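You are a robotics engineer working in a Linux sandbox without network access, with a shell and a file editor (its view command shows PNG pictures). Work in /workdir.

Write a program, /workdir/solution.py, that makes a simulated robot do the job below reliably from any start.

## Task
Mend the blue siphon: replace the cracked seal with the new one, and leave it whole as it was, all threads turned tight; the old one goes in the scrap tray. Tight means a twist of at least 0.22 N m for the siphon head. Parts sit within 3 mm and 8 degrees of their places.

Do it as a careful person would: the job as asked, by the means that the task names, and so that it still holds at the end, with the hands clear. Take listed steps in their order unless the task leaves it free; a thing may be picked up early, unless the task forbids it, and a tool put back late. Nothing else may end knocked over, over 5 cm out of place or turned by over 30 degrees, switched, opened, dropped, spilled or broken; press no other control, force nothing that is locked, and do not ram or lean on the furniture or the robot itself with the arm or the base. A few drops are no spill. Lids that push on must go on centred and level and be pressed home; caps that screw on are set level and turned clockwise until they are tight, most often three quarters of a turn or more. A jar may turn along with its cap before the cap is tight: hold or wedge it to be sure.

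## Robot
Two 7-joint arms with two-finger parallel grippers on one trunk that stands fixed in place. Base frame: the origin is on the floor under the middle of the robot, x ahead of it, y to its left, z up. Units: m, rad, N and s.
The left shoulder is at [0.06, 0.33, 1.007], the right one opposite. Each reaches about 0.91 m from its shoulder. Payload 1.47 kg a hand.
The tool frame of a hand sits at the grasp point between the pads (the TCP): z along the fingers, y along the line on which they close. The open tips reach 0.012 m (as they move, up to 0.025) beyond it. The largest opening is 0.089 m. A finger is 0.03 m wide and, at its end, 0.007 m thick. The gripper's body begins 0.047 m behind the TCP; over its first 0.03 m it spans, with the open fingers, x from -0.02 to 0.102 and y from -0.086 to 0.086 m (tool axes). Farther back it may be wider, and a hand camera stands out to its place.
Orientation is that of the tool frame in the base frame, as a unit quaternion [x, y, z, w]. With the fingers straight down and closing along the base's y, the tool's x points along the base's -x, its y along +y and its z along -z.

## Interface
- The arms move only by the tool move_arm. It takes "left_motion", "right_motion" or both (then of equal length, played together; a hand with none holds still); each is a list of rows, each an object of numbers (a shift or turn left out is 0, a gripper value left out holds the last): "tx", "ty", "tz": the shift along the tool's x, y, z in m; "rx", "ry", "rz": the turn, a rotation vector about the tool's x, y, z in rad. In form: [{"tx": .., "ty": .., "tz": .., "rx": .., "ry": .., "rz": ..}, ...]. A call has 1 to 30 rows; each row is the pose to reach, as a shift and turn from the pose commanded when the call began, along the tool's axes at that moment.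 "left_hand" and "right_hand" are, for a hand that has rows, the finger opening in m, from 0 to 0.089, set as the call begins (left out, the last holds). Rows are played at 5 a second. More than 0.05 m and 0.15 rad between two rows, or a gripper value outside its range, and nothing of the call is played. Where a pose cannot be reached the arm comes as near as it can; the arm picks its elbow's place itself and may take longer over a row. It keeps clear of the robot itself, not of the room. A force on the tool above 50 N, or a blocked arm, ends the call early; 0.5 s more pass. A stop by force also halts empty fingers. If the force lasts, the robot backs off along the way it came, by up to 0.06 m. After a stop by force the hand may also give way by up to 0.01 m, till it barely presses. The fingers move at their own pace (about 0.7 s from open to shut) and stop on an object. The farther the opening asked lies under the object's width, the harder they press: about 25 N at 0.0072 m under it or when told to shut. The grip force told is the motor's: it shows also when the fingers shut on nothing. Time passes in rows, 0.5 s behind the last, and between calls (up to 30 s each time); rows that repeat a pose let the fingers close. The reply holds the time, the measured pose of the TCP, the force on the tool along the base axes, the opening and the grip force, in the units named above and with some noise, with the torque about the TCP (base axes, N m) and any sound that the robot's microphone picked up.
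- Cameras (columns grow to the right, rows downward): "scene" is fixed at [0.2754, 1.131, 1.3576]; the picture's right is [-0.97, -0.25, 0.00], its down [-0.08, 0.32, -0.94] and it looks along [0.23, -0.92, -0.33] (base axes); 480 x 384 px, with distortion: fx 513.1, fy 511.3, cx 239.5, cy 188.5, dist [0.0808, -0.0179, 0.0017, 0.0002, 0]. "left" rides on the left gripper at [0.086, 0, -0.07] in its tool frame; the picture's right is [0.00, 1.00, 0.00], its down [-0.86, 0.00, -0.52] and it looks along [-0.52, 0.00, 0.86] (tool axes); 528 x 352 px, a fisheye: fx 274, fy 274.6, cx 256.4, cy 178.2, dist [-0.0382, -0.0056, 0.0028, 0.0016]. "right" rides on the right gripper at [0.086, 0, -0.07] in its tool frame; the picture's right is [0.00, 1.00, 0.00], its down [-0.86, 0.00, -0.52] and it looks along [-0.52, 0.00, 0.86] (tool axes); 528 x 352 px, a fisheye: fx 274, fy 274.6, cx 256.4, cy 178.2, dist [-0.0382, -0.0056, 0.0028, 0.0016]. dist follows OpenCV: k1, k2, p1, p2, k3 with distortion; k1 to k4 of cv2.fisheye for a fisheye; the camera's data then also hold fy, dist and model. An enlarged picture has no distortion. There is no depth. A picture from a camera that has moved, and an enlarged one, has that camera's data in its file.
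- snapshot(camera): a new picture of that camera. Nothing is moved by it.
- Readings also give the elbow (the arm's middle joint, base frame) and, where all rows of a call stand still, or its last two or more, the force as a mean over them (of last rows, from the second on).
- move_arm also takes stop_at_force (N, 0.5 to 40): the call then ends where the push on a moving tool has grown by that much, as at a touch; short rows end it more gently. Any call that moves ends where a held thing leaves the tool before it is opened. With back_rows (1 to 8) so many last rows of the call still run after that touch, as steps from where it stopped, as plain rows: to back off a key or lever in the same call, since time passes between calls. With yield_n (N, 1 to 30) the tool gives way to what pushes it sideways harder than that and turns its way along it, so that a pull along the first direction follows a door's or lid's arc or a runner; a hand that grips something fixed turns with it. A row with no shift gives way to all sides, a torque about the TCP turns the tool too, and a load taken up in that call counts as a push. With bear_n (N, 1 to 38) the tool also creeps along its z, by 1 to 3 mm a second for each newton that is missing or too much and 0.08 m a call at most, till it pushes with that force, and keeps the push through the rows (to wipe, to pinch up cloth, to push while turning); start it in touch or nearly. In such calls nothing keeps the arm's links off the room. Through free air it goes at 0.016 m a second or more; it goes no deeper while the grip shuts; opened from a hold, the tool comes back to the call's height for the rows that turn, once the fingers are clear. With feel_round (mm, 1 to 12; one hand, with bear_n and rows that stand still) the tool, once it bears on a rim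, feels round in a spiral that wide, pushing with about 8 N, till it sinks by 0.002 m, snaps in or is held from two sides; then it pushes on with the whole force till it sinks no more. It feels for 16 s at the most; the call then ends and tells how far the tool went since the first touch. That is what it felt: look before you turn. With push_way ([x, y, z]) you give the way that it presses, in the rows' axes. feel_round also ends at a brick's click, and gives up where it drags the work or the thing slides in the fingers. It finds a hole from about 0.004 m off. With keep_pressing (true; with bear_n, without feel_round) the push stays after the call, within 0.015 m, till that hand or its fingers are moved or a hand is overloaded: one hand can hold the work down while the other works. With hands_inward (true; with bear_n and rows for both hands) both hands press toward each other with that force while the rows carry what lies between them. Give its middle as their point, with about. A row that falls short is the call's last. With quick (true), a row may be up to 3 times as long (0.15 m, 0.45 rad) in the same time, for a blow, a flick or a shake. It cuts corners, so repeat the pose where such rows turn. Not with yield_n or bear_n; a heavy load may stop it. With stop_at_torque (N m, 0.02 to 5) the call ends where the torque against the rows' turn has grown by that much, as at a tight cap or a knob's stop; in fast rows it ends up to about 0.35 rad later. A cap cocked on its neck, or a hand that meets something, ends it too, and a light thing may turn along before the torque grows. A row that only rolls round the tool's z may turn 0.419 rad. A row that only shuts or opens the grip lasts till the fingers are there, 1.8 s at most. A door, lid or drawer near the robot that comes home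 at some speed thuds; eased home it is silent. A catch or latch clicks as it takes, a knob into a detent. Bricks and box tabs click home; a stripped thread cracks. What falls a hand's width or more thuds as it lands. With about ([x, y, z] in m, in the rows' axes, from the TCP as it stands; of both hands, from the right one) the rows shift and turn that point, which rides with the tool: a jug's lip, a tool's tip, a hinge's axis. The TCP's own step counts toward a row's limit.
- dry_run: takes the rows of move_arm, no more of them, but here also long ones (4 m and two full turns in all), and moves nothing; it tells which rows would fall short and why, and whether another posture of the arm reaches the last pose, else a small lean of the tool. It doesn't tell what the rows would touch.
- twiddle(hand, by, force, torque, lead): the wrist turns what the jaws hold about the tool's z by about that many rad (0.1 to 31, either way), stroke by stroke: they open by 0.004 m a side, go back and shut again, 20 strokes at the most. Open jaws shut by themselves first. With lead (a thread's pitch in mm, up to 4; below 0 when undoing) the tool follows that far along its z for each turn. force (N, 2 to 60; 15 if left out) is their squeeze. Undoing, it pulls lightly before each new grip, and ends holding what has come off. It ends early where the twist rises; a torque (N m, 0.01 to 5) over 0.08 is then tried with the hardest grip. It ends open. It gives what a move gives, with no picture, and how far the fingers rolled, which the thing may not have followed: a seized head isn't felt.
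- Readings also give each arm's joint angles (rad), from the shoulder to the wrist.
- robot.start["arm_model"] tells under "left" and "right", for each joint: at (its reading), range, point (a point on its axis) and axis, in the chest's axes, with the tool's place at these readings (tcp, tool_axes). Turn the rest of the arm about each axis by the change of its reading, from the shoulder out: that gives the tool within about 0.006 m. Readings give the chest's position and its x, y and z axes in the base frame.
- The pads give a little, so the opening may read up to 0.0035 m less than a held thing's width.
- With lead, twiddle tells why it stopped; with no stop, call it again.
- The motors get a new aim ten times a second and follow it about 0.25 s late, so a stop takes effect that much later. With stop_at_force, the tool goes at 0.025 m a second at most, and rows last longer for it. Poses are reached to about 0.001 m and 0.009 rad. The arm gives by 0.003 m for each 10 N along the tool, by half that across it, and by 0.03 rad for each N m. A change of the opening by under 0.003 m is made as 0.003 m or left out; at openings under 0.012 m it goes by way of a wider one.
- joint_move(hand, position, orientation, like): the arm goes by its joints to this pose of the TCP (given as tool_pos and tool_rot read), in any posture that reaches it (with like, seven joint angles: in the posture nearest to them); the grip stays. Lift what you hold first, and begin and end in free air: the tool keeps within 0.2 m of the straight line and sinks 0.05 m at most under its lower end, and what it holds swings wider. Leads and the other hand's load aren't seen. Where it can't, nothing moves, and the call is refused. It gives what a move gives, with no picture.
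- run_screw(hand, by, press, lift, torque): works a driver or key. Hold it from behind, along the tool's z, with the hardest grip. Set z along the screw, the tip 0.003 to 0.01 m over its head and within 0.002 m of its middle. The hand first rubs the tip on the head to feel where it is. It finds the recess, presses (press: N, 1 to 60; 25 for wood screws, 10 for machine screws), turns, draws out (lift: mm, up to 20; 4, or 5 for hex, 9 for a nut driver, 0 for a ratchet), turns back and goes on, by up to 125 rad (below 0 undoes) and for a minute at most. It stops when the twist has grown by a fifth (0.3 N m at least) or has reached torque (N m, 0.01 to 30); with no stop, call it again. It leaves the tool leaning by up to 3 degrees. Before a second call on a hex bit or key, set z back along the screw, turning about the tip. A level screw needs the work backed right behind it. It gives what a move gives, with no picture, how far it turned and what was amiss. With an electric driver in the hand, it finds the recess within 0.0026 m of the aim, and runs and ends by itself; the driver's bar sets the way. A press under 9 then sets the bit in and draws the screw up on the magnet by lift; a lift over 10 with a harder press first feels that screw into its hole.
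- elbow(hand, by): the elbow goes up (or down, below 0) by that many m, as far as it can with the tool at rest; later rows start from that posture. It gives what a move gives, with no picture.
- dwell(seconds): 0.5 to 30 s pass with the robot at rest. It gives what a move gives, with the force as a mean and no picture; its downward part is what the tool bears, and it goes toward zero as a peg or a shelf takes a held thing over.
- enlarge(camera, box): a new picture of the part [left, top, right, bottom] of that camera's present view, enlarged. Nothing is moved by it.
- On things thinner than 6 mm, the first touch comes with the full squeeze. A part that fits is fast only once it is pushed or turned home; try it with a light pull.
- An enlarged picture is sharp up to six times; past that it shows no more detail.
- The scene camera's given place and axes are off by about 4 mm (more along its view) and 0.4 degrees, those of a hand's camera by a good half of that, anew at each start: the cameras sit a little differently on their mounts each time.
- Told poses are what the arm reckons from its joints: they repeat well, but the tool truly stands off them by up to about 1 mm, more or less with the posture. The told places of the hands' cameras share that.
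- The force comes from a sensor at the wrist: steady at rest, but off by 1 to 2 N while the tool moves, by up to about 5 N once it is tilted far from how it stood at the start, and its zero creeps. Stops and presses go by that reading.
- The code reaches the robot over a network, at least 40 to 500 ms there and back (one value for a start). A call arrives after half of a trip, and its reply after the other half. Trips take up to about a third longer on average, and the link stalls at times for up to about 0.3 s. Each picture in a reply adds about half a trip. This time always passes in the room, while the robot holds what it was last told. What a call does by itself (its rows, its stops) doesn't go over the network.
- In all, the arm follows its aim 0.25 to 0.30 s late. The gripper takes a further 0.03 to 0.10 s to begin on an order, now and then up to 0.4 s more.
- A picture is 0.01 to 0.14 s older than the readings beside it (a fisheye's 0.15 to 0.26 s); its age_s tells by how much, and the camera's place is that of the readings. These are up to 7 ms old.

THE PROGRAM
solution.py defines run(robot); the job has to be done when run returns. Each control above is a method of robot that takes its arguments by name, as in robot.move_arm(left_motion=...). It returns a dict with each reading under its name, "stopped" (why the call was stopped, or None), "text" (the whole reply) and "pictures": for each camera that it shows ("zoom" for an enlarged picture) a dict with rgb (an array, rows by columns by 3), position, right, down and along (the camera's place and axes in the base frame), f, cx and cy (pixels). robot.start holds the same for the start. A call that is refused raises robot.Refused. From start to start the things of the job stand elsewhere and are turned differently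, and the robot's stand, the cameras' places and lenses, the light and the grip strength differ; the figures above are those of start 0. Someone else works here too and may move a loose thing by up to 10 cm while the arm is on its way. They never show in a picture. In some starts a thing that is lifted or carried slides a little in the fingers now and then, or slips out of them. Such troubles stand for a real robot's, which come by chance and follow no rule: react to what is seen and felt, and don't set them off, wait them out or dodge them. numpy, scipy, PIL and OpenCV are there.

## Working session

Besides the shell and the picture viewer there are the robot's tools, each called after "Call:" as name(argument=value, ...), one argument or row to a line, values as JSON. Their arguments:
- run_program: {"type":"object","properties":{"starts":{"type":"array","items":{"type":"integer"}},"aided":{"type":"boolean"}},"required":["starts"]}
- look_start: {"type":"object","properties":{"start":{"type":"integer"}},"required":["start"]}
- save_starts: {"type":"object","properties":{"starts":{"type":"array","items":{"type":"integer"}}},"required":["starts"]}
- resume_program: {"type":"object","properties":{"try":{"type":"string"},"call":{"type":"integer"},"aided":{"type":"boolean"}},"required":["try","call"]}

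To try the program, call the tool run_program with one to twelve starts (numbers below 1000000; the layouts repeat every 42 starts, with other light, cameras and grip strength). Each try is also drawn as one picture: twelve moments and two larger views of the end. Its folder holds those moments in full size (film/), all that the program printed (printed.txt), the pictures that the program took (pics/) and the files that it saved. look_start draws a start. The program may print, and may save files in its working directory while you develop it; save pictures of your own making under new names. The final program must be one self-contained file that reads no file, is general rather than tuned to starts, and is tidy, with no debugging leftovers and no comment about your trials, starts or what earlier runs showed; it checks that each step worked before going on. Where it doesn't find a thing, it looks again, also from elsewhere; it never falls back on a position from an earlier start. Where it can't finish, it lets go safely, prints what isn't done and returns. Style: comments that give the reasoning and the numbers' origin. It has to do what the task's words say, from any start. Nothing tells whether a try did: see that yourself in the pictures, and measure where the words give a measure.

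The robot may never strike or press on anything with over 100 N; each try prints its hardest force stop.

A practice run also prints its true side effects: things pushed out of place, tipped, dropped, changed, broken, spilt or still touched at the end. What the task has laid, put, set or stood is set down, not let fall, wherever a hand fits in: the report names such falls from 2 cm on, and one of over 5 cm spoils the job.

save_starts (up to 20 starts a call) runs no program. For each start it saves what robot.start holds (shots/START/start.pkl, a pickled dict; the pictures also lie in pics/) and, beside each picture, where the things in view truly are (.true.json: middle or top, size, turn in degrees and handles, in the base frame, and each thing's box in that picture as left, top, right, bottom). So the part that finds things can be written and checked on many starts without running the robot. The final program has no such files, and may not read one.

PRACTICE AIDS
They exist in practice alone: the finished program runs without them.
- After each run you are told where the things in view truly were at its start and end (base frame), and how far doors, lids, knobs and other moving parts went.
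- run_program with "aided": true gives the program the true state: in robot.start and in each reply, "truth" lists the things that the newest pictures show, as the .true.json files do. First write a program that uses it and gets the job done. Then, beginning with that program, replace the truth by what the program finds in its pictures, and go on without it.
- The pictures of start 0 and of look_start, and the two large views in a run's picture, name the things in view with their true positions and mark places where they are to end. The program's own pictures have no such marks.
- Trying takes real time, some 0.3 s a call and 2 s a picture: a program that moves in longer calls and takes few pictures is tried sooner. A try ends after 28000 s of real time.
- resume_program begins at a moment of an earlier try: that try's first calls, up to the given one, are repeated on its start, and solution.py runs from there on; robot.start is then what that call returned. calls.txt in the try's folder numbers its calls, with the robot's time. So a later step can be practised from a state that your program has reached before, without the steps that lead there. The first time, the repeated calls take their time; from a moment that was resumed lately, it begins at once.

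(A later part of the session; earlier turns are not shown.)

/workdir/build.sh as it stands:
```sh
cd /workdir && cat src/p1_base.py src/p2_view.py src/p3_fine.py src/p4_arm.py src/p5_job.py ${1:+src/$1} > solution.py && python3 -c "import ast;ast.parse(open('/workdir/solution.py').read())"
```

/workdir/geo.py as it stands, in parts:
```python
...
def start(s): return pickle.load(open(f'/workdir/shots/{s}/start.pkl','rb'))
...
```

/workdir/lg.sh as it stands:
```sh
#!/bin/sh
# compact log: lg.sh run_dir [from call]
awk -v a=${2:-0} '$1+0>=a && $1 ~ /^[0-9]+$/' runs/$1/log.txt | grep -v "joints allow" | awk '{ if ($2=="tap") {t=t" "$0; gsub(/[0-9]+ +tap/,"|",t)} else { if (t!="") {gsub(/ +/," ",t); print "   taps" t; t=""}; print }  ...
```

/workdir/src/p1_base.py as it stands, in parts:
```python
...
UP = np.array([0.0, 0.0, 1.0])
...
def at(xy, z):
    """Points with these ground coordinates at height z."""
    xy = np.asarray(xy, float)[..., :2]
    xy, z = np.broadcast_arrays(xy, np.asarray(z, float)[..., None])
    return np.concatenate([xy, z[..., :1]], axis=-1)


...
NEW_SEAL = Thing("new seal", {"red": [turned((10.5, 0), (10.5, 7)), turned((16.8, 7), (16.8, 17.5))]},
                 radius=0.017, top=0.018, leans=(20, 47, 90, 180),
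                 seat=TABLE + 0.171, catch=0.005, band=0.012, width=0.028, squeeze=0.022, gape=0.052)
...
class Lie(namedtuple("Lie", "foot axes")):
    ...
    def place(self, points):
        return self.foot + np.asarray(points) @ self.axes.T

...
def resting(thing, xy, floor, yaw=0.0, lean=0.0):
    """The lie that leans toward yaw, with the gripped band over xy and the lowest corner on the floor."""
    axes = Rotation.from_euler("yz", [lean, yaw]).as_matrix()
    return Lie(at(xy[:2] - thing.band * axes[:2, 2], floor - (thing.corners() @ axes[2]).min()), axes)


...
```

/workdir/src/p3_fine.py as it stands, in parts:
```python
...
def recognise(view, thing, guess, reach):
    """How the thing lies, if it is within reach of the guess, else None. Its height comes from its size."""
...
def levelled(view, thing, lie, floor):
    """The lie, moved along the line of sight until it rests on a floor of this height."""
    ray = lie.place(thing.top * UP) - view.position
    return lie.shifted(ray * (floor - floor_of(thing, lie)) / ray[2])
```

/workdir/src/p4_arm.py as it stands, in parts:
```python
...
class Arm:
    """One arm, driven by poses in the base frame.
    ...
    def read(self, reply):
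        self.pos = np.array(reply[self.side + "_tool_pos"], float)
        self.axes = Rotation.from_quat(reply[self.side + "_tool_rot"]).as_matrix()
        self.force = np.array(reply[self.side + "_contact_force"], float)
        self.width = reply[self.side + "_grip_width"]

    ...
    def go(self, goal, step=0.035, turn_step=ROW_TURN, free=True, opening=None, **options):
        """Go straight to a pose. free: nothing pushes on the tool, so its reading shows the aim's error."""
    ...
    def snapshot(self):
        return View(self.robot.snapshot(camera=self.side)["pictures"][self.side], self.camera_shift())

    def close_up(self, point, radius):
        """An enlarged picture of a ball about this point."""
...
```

```bash
cd /workdir; sed -n 400,740p src/p5_job.py; cat src/hooks.py; cat src/x_feel.py
```

```text
            arm.go(raised(pose, -0.011), step=0.001, free=False, stop_at_force=3)
        return arm.pos[2] - pose.pos[2]

    def insert(self, arm, yaw, tilt):
        """Bring the loaded seal or valve home. Where that fails, draw it back and return False.

        The fits have about a millimetre of play, and camera and arm are off by as much. Feeling round in touch
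        would rock the flask along. So the part is lifted and tried again, each time where the opening most
        likely is, given where that was seen and where the part has been stopped so far.
        """
        part, opening = arm.load, self.lies[self.stack[-1]].foot[:2]
        pose = self.set_pose(arm, opening, part.seat, yaw, tilt)
        short = self.lower(arm, pose)
        offsets = square((0, 0), 0.004, 0.0001)
        chance = np.exp(-np.linalg.norm(offsets, axis=-1) / 0.0008)
        for _ in range(24):
            missed = arm.carried().foot[:2] - opening
            self.note("  tap", missed * 1000, short * 1000)
            if not part.catch < short < part.catch + 0.007:
                break
            chance *= 1 - 0.95 * np.exp(-(np.linalg.norm(offsets - missed, axis=-1) / 0.001)**4)
            # The blur stands for the 0.0004 by which the arm strays from its aim.
            aim = pose._replace(pos=pose.pos + at(peak(cv2.GaussianBlur(chance, (0, 0), 4), offsets)[0], 0.0))
            arm.go(raised(aim, short + 0.003))
            arm.go(raised(aim, -0.006), step=0.001, free=False, stop_at_force=3)
            short = arm.pos[2] - pose.pos[2]
        if -0.005 < short <= part.catch:
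            return True
        arm.go(raised(arm.pose, HOVER), step=0.005)
        return False

    def let_go(self, arm, floor):
        part, lie = arm.load, arm.carried()
        arm.load = None
        self.lies[part] = resting(part, middle(part, lie), floor, yaw_of(lie.axes))
        # A seal springs back by 0.006; this opening frees it and still fits into the tray.
        arm.fingers(part.gape if part is HEAD else part.width + 0.016)
        arm.go(raised(arm.pose, HOVER + (0.02 if part is HEAD else 0.0)), step=0.01)

    def set_aside(self, arm):
        """Stand the load on the table, as nearly upright as the hand can turn it."""
        wanted = righting_tilt(arm.grip.axes[:, 2])
        tilt = table_tilt(wanted)

        def yaws(point):
            outward = np.mean(arm.yaw_range(point))
            if tilt > 30 * DEG:         # the wrist bends this far with the fingers pointing away from the robot
                return outward + np.arange(-40, 41, 10) * DEG
            if abs(wanted - tilt) > 20 * DEG:       # it will lie again: let it lie crosswise, within easy reach
                return outward + np.array([-90, 90]) * DEG
            return None

        for _ in range(3):
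            xy, yaw = self.free_spot(arm, arm.load, tilt, yaws)
            if self.lower(arm, self.set_pose(arm, xy, TABLE, yaw, tilt)) > -0.009:
                return self.let_go(arm, TABLE)
            self.bare &= np.linalg.norm(FIELD - xy, axis=-1) > 0.03        # there is no table under it
            arm.go(raised(arm.pose, HOVER), step=0.01)
        raise Unfinished(f"the {arm.load.name} could not be set down")

    def put_in_tray(self, arm):
        tilt = arm.pose.tilt
        xy = self.find(arm, TRAY).foot
        stances = self.stances(arm, arm.load, resting(arm.load, xy, LINER), tilt)
        if not stances:
            return self.set_aside(arm)
        self.lower(arm, self.set_pose(arm, xy, LINER, stances[0][1].yaw, tilt))
        self.let_go(arm, LINER)
        self.find(arm, TRAY)            # it may have been moved while the hand was on its way

    def put_in_flask(self, arm):
        part, tilt = arm.load, righting_tilt(arm.grip.axes[:, 2])
        stances = self.stances(arm, part, resting(part, self.flask, part.seat), tilt)
        if stances:
            self.find_flask(arm, stances[0][1].yaw)
            stances = self.stances(arm, part, resting(part, self.flask, part.seat), tilt)
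        if stances and self.insert(arm, stances[0][1].yaw, tilt):
            self.let_go(arm, part.seat)
        else:
            self.set_aside(arm)

    def at_goal(self, part, goal):
        if goal == "flask":
            return part in self.stack
        support = self.support(middle(part, self.lies[part]))
        return support == "tray" if goal == "tray" else support != "flask"

    def move(self, part, goal):
        """Bring a loose part to its goal: "table", "tray" or "flask"."""
        for _ in range(10):
            if self.at_goal(part, goal):
                return
            lie = self.lies[part]
            # Only what stands upright on the table is gripped truly enough to go into the flask.
            stage = goal
            if goal == "flask" and not (lie.upright and self.support(lie.foot) != "flask"):
                stage = "table"
            arm, pose = self.choose_hand(part, stage)
            try:
                if not self.take(arm, part, pose):
                    continue
                {"table": self.set_aside, "tray": self.put_in_tray, "flask": self.put_in_flask}[stage](arm)
                self.find(arm, part)
            except Dropped:
                self.recover()
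            lie = self.lies[part]
            # Upright and within its play of the opening's middle, it can only be in that opening.
            if (goal == "flask" and lie.upright and self.support(lie.foot) == "flask"
                    and apart(lie.foot, self.lies[self.stack[-1]].foot) < 0.003):
                self.stack.append(part)
        if not self.at_goal(part, goal):
            raise Unfinished(f"the {part.name} could not be brought to the {goal}")

    def note(self, *a):
        pass

    # Holding the flask -----------------------------------------------------------------------------------

    def neck_pose(self, yaw, back=0.0):
        # 0.003 short of the axis, the camera under the hand stays 0.005 off the flask's body.
        return Pose(at(self.flask - (0.003 + back) * heading(yaw), NECK_GRIP), yaw, -90 * DEG)

    def holding_yaw(self):
        """The bearing along which the holder reaches for the neck: from its own side, clear of the rest."""
        holder = self.holder
        straight = bearing(at(self.flask, 0) - holder.shoulder)
        options = []
        for swing in np.arange(30, 91, 5) * DEG:
            yaw = holder.wound(at(self.flask, 0), straight - holder.sign * swing)
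            way = [self.neck_pose(yaw, back) for back in np.arange(0, 0.13, 0.02)]
            gap = clearance(way, hand_balls(0.075), self.columns("flask", "table", *self.stack), self.board).min()
            if gap > 0 and holder.slack(way[0]) > 0.01:
                options.append((100 * max(0.015 - gap, 0) + 100 * max(0.05 - holder.slack(way[0]), 0)
                                + abs(swing - 55 * DEG) + 3 * max(abs(wrap(yaw)) - 75 * DEG, 0), yaw))
        if not options:
            raise Unfinished("there is no way to the flask's neck for the holding hand")
        return min(options)[1]

    def hold_flask(self, look_yaw=None):
        """The holder grips the neck; the turner's camera guides it and then measures the held flask."""
        holder = self.holder
        self.park(holder)
        self.find_flask(self.turner, look_yaw)
        for _ in range(3):
            yaw, before = self.holding_yaw(), self.flask
            self.holding = True
            stopped = (holder.go(raised(self.neck_pose(yaw, 0.2), 0.08), opening=0.075)
                       or holder.go(self.neck_pose(yaw, 0.09)))
            self.find_flask(self.turner, look_yaw)
            if not (stopped or apart(before, self.flask) > 0.02 or holder.go(self.neck_pose(yaw, 0.07))
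                    or holder.go(self.neck_pose(yaw), step=0.005, stop_at_force=5)):
                holder.fingers(NECK_WIDTH - 0.012)
                if abs(holder.width - NECK_WIDTH) < 0.005:
                    self.find_flask(self.turner, look_yaw)
                    return
            self.let_flask_go()
            self.find_flask(self.turner, look_yaw)
        raise Unfinished("the flask's neck could not be gripped")

    def let_flask_go(self):
        if not self.holding:
            return
        holder, start = self.holder, self.holder.pose
        self.holding = False
        holder.fingers(0.075)
        back = at(-heading(start.yaw), 0.0)
        holder.go(start._replace(pos=start.pos + 0.09 * back), step=0.02)
        holder.go(raised(start._replace(pos=start.pos + 0.2 * back), 0.08))
        holder.go(self.rest_pose(holder))

    # The thread ------------------------------------------------------------------------------------------

    def turn_head(self, turn):
        """Note that the head has turned, anticlockwise above 0, and followed its thread."""
        lie = self.lies[HEAD]
        self.undone += turn
        self.lies[HEAD] = resting(HEAD, lie.foot, HEAD.seat + LOOSE * np.clip(self.undone / THREAD, 0, 1),
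                                  yaw_of(lie.axes) + turn)

    def grip_head(self, which):
        """Grip the head on the flask, at the lowest (0) or the highest (-1) yaw that suits."""
        turner = self.turner
        for _ in range(3):
            lie = self.lies[HEAD]
            pose = grip_pose(HEAD, lie, self.grip_yaws(turner, HEAD, lie)[which], 0.0)
            turner.go(raised(pose, 0.06)._replace(yaw=turner.pose.yaw))
            turner.go(raised(pose, 0.06))
            if self.close_on(turner, HEAD, pose):
                return
            self.find_flask(turner)
        raise Unfinished("the head could not be gripped")

    def stroke(self, turn, **options):
        """Turn the gripped head, following the thread. Returns why the stroke stopped early, or None."""
        turner, start = self.turner, self.turner.pose
        rise = LOOSE * (np.clip((self.undone + turn) / THREAD, 0, 1) - np.clip(self.undone / THREAD, 0, 1))
        stopped = turner.go(Pose(start.pos + rise * UP, start.yaw + turn, 0.0), free=False, **options)
        self.turn_head(turner.pose.yaw - start.yaw)
        return stopped

    def leave_head(self):
        """Let the head go, and see by its lever how far it has really turned: it may slip in the fingers."""
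        turner, lie = self.turner, self.lies[HEAD]
        turner.fingers(HEAD.gape)
        turner.go(raised(turner.pose, 0.06), step=0.02)
        view = turner.close_up(lie.place(HEAD.top * UP), 0.07)
        lies = [resting(HEAD, lie.foot, lie.foot[2], yaw_of(lie.axes) + slip * DEG) for slip in range(-90, 91, 10)]
        share, seen = settle(view, HEAD.shape, match(view, HEAD.shape, lies, 0.005)[0][1], SLIDE, SPIN)
        self.note("slip", share, wrap(yaw_of(seen.axes) - yaw_of(lie.axes)) / DEG)
        if share > 0.3:
            self.turn_head(wrap(yaw_of(seen.axes) - yaw_of(lie.axes)))

    def take_head_off(self):
        turner = self.turner
        self.park(self.holder)
        turner.fingers(HEAD.gape)
        self.hold_flask()
        if self.first_yaw is None:
            self.first_yaw = yaw_of(self.lies[HEAD].axes)
        high = turner.yaw_range(at(self.flask, 0), 12 * DEG)[1]
        for _ in range(14):         # a stroke is half a turn or more, so this is twice the thread
            self.grip_head(0)
            self.stroke(min(high - turner.pose.yaw, max(THREAD + 45 * DEG - self.undone, 60 * DEG)))
            if self.undone > THREAD + 20 * DEG:
                # A light pull shows whether the thread has let go.
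                seated = turner.pose
                if not turner.go(raised(seated, 0.005), step=0.001, free=False, stop_at_force=4):
                    turner.go(seated, step=0.002, free=False, stop_at_force=4)
                    break
                turner.go(seated, free=False)
            self.leave_head()
        else:
            raise Unfinished("the head doesn't come off")
        self.let_flask_go()
        try:
            self.lift(turner, HEAD)
            self.set_aside(turner)
            self.find(turner, HEAD)
        except Dropped:
            self.recover()
        self.move(HEAD, "table")

    def set_head_on(self):
        """Fetch the head and set it on the thread's start. True with it there, still gripped, and the flask held."""
        turner, lie = self.turner, self.lies[HEAD]
        # The thread takes the head at any yaw and is tight THREAD later: so this yaw ends as the first one was.
        turn = self.first_yaw + THREAD - yaw_of(lie.axes)
        low, high = turner.yaw_range(at(self.flask, 0), 12 * DEG)
        yaws = [yaw + np.array([0, -15, 15]) * DEG for yaw in self.grip_yaws(turner, HEAD, lie)]
        stances = [(cost + 3 * abs(np.sin(pose.yaw - yaw_of(lie.axes))), pose) for cost, pose in
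                   self.stances(turner, HEAD, lie, 0.0, np.concatenate(yaws))
                   if low + 15 * DEG < turner.wound(at(self.flask, 0), pose.yaw + turn) < high - 5 * DEG]
        if not (lie.upright and stances):
            arm, pose = self.choose_hand(HEAD, "table")
            if self.take(arm, HEAD, pose):
                self.set_aside(arm)
                self.find(arm, HEAD)
            return False
        if not self.take(turner, HEAD, min(stances, key=lambda stance: stance[0])[1]):
            return False
        yaw = turner.wound(at(self.flask, 0), turner.pose.yaw + self.first_yaw + THREAD - yaw_of(turner.carried().axes))
        self.hold_flask(yaw)
        if self.stack[-1] is VALVE:
            pose = self.set_pose(turner, self.flask, HEAD.seat + LOOSE, yaw, 0.0)
            short = self.lower(turner, pose)
            # The collar has a third of a millimetre of play. Metal slides on metal, and the flask is held.
            for _ in range(3):
                self.note("short", short * 1000, (turner.carried().foot[:2] - self.flask) * 1000)
                if HEAD.catch < short < HEAD.catch + 0.007:
                    turner.feel_round(0.004, 8)
                    short = turner.pos[2] - pose.pos[2]
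            if -0.005 < short <= HEAD.catch:
                lie = turner.carried()
                self.shift_flask(lie.foot[:2] - self.flask)
                self.lies[HEAD] = resting(HEAD, self.flask, HEAD.seat + LOOSE, yaw_of(lie.axes))
                self.stack.append(HEAD)
                self.undone, turner.load = THREAD, None
                return True
            turner.go(raised(turner.pose, HOVER + 0.02), step=0.005)
        self.let_flask_go()
        self.set_aside(turner)
        self.find(turner, HEAD)
        return False

    def screw_head_down(self):
        """Turn the gripped head until the twist rises. True if that was at the thread's end."""
        turner = self.turner
        low = turner.yaw_range(at(self.flask, 0), 12 * DEG)[0]
        stopped = None
        for _ in range(12):
            # The twist builds up over the last 28 degrees, by 0.0135 N m each. These are turned slowly, so that
            # the stop at 0.3 N m, which takes effect 0.25 s late, leaves about 0.35: well over the 0.22 asked.
            fast = min(turner.pose.yaw - low, self.undone - 45 * DEG)
            if fast > DEG:
                stopped = self.stroke(-fast, stop_at_torque=0.3)
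            slow = min(turner.pose.yaw - low, self.undone + 2 * np.pi)
            if not stopped and slow > DEG:
                stopped = self.stroke(-slow, stop_at_torque=0.3, turn_step=0.04)
            self.leave_head()
            self.note("undone", self.undone / DEG, stopped)
            if stopped or self.undone < -350 * DEG:     # a thread that took late ends up to a turn later
                break
            self.grip_head(-1)
        self.let_flask_go()
        return bool(stopped) and self.undone < 60 * DEG

    def put_head_on(self):
        for _ in range(6):
            try:
                if self.set_head_on():
                    if self.screw_head_down():
                        return
                    self.take_head_off()
            except Dropped:
                self.recover()
            self.move(HEAD, "table")
            self.move(VALVE, "flask")
        raise Unfinished("the head could not be screwed on tight")

    def mend(self):
        self.survey()
        self.turner, self.holder = sorted(self.arms, key=lambda arm: apart(arm.shoulder, self.flask))
        self.take_head_off()
        self.move(VALVE, "table")
        self.move(OLD_SEAL, "tray")
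        self.move(NEW_SEAL, "flask")
        self.move(VALVE, "flask")
        self.put_head_on()
        self.find(self.turner, HEAD)
        for arm in self.arms:
            self.park(arm)


def run(robot):
    Job(robot).mend()


# ======== practice only ========
import json, traceback, time
np.set_printoptions(precision=1, suppress=True, linewidth=220)
TRUE_NAME = {"head": "siphon head", "valve": "brass valve", "cracked seal": "cracked seal", "new seal": "new seal", "flask": "siphon flask", "scrap tray": "scrap tray"}
MID = {"head": .035, "valve": .0125, "cracked seal": .009, "new seal": .009, "flask": -.074, "scrap tray": .014}
class Spy:
    def __init__(s, r):
        s._r = r; s.start = r.start; s.truth = {}; s.n = 0; s.log = open("moves.txt", "w"); s.ev = open("log.txt", "w"); s.looks = []; s._note(r.start); s.fresh = []; s.Refused = r.Refused
    def _note(s, rep):
        for t in rep.get("truth", []): s.truth[t["name"]] = t
    def say(s, *a):
        line = " ".join(("%.2f" % x if isinstance(x, float) else str(x)) for x in (s.n,) + a)
        s.ev.write(line + "\n"); s.ev.flush()
    def __getattr__(s, name):
        f = getattr(s._r, name)
        def g(**kw):
            rep = f(**kw); s.n += 1; s._note(rep); s.fresh = [t["name"] for t in rep.get("truth", [])]
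            if name == "move_arm":
                h = "left" if "left_motion" in kw else "right"
                R = Rotation.from_quat(rep[h + "_tool_rot"]).as_matrix()
                extra = [k for k in rep if "joints allow" not in k and not k.startswith(('left_', 'right_', 'chest', 'time', 'stopped', 'text', 'truth', 'pictures', 'arm_model'))]
                line = f"{s.n} t{rep['time']} {h[0]} n{len(kw[h+'_motion'])} {rep[h+'_tool_pos']} yaw {np.degrees(np.arctan2(-R[0,1],R[1,1])):.1f} tilt {np.degrees(np.arctan2(R[2,0],-R[2,2])):.1f} F{rep[h+'_contact_force']} T{rep[h+'_ft_torque']} w{rep[h+'_grip_width']} {rep[h+'_gripper_force']} q{rep[h+'_joint angles']} el{rep[h+'_elbow']} {(rep['stopped'] or '')[:200]} {[(k, rep[k]) for k in extra]}"
                s.log.write(line + "\n"); s.log.flush()
                if extra or (rep["stopped"] and "stop_at_force" not in kw): s.say("  !", h, (rep["stopped"] or "")[:200], [(k, rep[k]) for k in extra])
            return rep
        return g
_look = Bench.look
def look(self, arm, thing, guess, pose):
    view, lie = _look(self, arm, thing, guess, pose); r = self.robot
    t = r.truth.get(TRUE_NAME[thing.name]) if TRUE_NAME[thing.name] in r.fresh else None
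    r.looks.append(dict(call=r.n, side=arm.side, kind=thing.name, tag="top", guess=guess.foot.tolist(), gaxes=guess.axes.tolist(), truth=t, pos=arm.pos.tolist(), axes=arm.axes.tolist(), cam=list(map(float, view.picture["position"])), b=None if arm.camera_error is None else arm.camera_error.tolist()))
    json.dump(r.looks, open("looks.json", "w"))
    if lie is None: r.say("look", arm.side[0], thing.name, "NONE", t and (t["centre"], t.get("tilt")))
    else:
        c = lie.place(MID[thing.name] * UP)
        r.say("look", arm.side[0], thing.name, "yaw %.0f" % (arm.pose.yaw / DEG), c * 1000, "y %.1f lean %.0f" % (yaw_of(lie.axes) / DEG, np.arccos(min(lie.axes[2, 2], 1)) / DEG), "q", LASTQ[-1:], "dguess", (lie.foot - guess.foot) * 1000, *(("err", (c - t["centre"]) * 1000, t["yaw"], t.get("tilt")) if t else ()))
    return view, lie
Bench.look = look
LASTQ = []
_settle = settle
def settle(*a):
    r = _settle(*a); LASTQ.append(round(float(r[0]), 2)); return r
def logged(cls, name, show=lambda self, res: res):
    f = getattr(cls, name)
    def g(self, *a, **k):
        res = f(self, *a, **k)
        self.robot.say(name, *[getattr(x, "name", getattr(x, "side", x if isinstance(x, str) else "")) for x in a], "->", show(self, res)); return res
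    setattr(cls, name, g)
logged(Bench, "calibrate", lambda s, r: [a.camera_error if a.camera_error is None else a.camera_error * 1000 for a in s.arms])
logged(Bench, "scan", lambda s, r: [x.foot * 1000 for x in r])
logged(Job, "choose_hand", lambda s, r: (r[0].side, round(r[1].yaw / DEG), round(r[1].tilt / DEG)))
logged(Job, "take"); logged(Job, "move"); logged(Job, "recover"); logged(Job, "set_head_on"); logged(Job, "screw_head_down")
logged(Job, "lower", lambda s, r: round(float(r) * 1000, 1))
Job.note = lambda self, *a: self.robot.say(*a)
def run(robot):
    j = Job(Spy(robot))
    try:
        j.mend(); print("done", j.robot.n)
    except Exception as e:
        print("FAILED", j.robot.n, repr(e)); j.robot.say(traceback.format_exc())

def run(robot):
    np.set_printoptions(precision=2,suppress=True)
    arm=Arm(robot,'left'); g=resting(NEW_SEAL,np.array([.502,.158]),NEW_SEAL.seat); p0=arm.pose
    def m():
        v=arm.close_up(g.place(.018*UP),.042); l=levelled(v,NEW_SEAL,recognise(v,NEW_SEAL,g,.02),NEW_SEAL.seat); return l.foot[:2]*1000, v.picture.get('age_s')
    for d in ((.06,0),(0,.06),(-.06,0)):
        arm.go(p0._replace(pos=p0.pos+at(np.array(d),0.)),step=.04); arm.go(p0,step=.04)
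        a=m(); b=m(); robot.dwell(seconds=1); print(d,a,b,m())
```

```bash
cd /workdir; cat > src/x_feel.py <<'EOF'

def run(robot):
    np.set_printoptions(precision=2,suppress=True)
    robot.start.setdefault("pictures", {}).update(robot.snapshot(camera="left")["pictures"])
    arm=Arm(robot,'left'); g=resting(NEW_SEAL,np.array([.502,.158]),NEW_SEAL.seat); p0=arm.pose
    def m():
        v=arm.close_up(g.place(.018*UP),.042); l=levelled(v,NEW_SEAL,recognise(v,NEW_SEAL,g,.02),NEW_SEAL.seat); return l.foot[:2]*1000, v.picture.get('age_s'), v.position*1000
    for d in ((.06,0),(0,.06),(-.06,0)):
        arm.go(p0._replace(pos=p0.pos+at(np.array(d),0.)),step=.04); arm.go(p0,step=.04); print('tcp', arm.pos*1000)
        a=m(); b=m(); arm.read(robot.dwell(seconds=1)); print(d,a,b,m(), arm.pos*1000, sep='\n   ')
EOF
sh build.sh x_feel.py; ls runs | tail; sed -n 170,178p runs/027_start13/calls.txt | cut -c1-200
```

```text
024_start3
025_start13
025_start3
025_start8
026_start8
027_start13
027_start36
027_start37
027_start4
028_start13
170 297.9 s move_arm
171 301.0 s move_arm
172 302.6 s move_arm
173 304.2 s move_arm
174 305.2 s move_arm
175 305.2 s enlarge
176 307.1 s move_arm
177 307.9 s move_arm
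178 307.9 s enlarge
```

Call:
resume_program(
  try="027_start13",
  call=174,
)

```text
start 13: the program ran to its end; ended at 319 s after 19 calls; force stops 0; side effects: none; picture: runs/029_start13/film.png
truly, at the start (base frame, m): siphon flask middle [0.501, 0.158, 0.829], turned -84.0 degrees; new seal middle [0.49, -0.067, 0.753], turned -88.0 degrees; siphon head middle [0.501, 0.157, 0.938], turned -84.0 degrees; scrap top [0.64, 0.155, 0.744], turned -90.0 degrees; spares dish middle [0.49, -0.067, 0.746], turned -88.0 degrees; grate bar middle [0.434, -0.28, 0.757], turned 0.0 degrees; grate bar middle [0.47, -0.28, 0.757], turned 0.0 degrees
truly, at the end (base frame, m): siphon flask middle [0.501, 0.157, 0.829], turned -84.0 degrees; new seal middle [0.502, 0.158, 0.92], turned -86.0 degrees; brass valve middle [0.424, 0.061, 0.752], turned -59.0 degrees; siphon head middle [0.649, -0.02, 0.775], turned -47.0 degrees; cracked seal middle [0.643, 0.154, 0.753], turned -70.0 degrees; scrap top [0.64, 0.155, 0.744], turned -90.0 degrees; scrap tray middle [0.64, 0.155, 0.754], turned -90.0 degrees; spares dish middle [0.489, -0.067, 0.746], turned -88.0 degrees; firebrick middle [0.428, -0.433, 0.751], turned 0.0 degrees; siphon leaflet middle [0.912, 0.01, 0.873], turned -90.0 degrees; grate bar middle [0.434, -0.28, 0.757], turned 0.0 degrees; firebrick middle [0.428, -0.519, 0.751], turned 0.0 degrees; grate bar middle [0.47, -0.28, 0.757], turned 0.0 degrees
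tcp [529.8 107.1 993.9]
(0.06, 0)
   (array([504.42, 155.45]), 0.255, array([ 489.6,  181.8, 1063.6]))
   (array([504.12, 155.64]), 0.247, array([ 489.6,  181.8, 1063.6]))
   (array([504.09, 155.63]), 0.229, array([ 489.6,  181.8, 1063.7]))
   [529.9 107.  993.9]
tcp [529.2 108.6 993.2]
(0, 0.06)
   (array([503.99, 156.39]), 0.251, array([ 488.6,  183.6, 1063.4]))
   (array([503.76, 156.05]), 0.257, array([ 488.6,  183.6, 1063.3]))
   (array([503.77, 155.79]), 0.229, array([ 488.6,  183.4, 1063.3]))
   [529.2 108.6 993.1]
tcp [529.4 108.2 993.9]
(-0.06, 0)
   (array([505.1 , 155.17]), 0.233, array([ 488.9,  183.1, 1064.1]))
   (array([503.71, 155.96]), 0.226, array([ 488.6,  183.2, 1064. ]))
   (array([503.84, 155.85]), 0.231, array([ 488.4,  183.1, 1064.1]))
   [528.9 108.2 993.9]
```

```bash
cd /workdir; ./lg.sh 027_start36 0 260 | tail -32; echo; ./lg.sh 027_start37 0 260 | tail -14
```

```text
102 move head table -> None
102 choose_hand valve table -> ('left', 311, 0)
105 look l valve yaw 311 [400.3 139.9 937.9] q [0.79] dg [0.3 0.2 2.4] err [1.3 0.9 2.9] -54.00 0
112 take left valve -> True
117 lower left -> 0.10
121 look l valve yaw 288 [371.5 -74.8 751.7] q [0.94] dg [-0.1 1. -0.8] err [-0.5 0.2 -0.3] -78.00 0
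121 move valve table -> None
121 choose_hand cracked seal tray -> ('left', 291, 0)
124 look l cracked seal yaw 291 [400.4 140.1 920. ] q [0.92] dg [-0.2 0.6 -0. ] err [ 0.4 1.1 -0. ] -54.00 0
131 take left cracked seal -> True
134 look l scrap tray yaw 291 [589.8 205. 754. ] y -0.2 lean 0 q [0.79] dg [-2.2 1. 0. ] err [-0.2 0. 0. ] -90.00 0
139 lower left -> -0.10
143 look l scrap tray yaw 287 [590. 204. 754.] y -0.2 lean 0 q [0.65] dg [ 0.3 -1. 0. ] err [ 0. -1. 0.] -90.00 0
145 look l cracked seal yaw 287 [589.5 204.7 752.2] q [0.95] dg [-0. -0.6 -0.8] err [-0.5 -0.3 -0.8] -58.00 0
145 move cracked seal tray -> None
145 choose_hand new seal flask -> ('left', 272, 0)
150 look l new seal yaw 272 [489.2 0.3 752.5] q [1.0] dg [ 1.2 0.3 -0.5] err [ 0.2 0.3 -0.5] -127.00 0
157 take left new seal -> True
160 look l flask yaw 271 [399.4 139.8 829. ] q [1.0] dg [-1. -0.3 0. ] err [-0.6 0.8 0. ] -54.00 0
165 lower left -> -0.20
 taps | [ 0.5 -0.5] -0.23
169 look l new seal yaw 271 [399.9 138.9 920.2] q [0.81] dg [ 0.1 -0.4 0.2] err [-0.1 -0.1 0.2] -130.00 0
169 move new seal flask -> None
169 choose_hand valve flask -> ('left', 268, 0)
171 look l valve yaw 268 [371. -74.9 752.1] q [0.94] dg [-0.5 -0.3 -0.4] err [-1. 0.1 0.1] -78.00 0
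178 take left valve -> True
179 ! left stopped in row 6 (left hand): the held thing left the tool; the commanded pose is now the measured one [('heard', 'thud')]
183 look l valve NONE None
185 scan left valve -> [array([470.4, -87. , 740. ]), array([ 403.1, -163.9, 744. ]), array([ 440.1, -163.9, 744. ])]
187 look l valve yaw 268 [471.3 -86.8 750.4] y -6.5 lean 92 q [0.34] dg [-11.5 1.6 10.8] err [-0.7 0.2 0.4] -96.00 91
187 recover -> None
187 Traceback (most recent call last):

122 look r valve yaw -21 [ 555.2 -251. 752.9] q [0.95] dg [-0.9 0.8 0.4] err [1.2 0. 0.9] -81.00 0
122 move valve table -> None
122 choose_hand cracked seal tray -> ('right', -19, 8)
125 look r cracked seal yaw -19 [ 606.7 -120.1 920.6] q [0.98] dg [-0.7 1.8 0.6] err [ 0.7 -0.1 0.6] -78.00 0
132 take right cracked seal -> True
132 scan right scrap tray -> []
132 scan right scrap tray -> []
132 scan right scrap tray -> []
132 scan right scrap tray -> []
132 scan right scrap tray -> []
135 scan right scrap tray -> []
137 scan right scrap tray -> []
137 scan right scrap tray -> []
137 Traceback (most recent call last):
```

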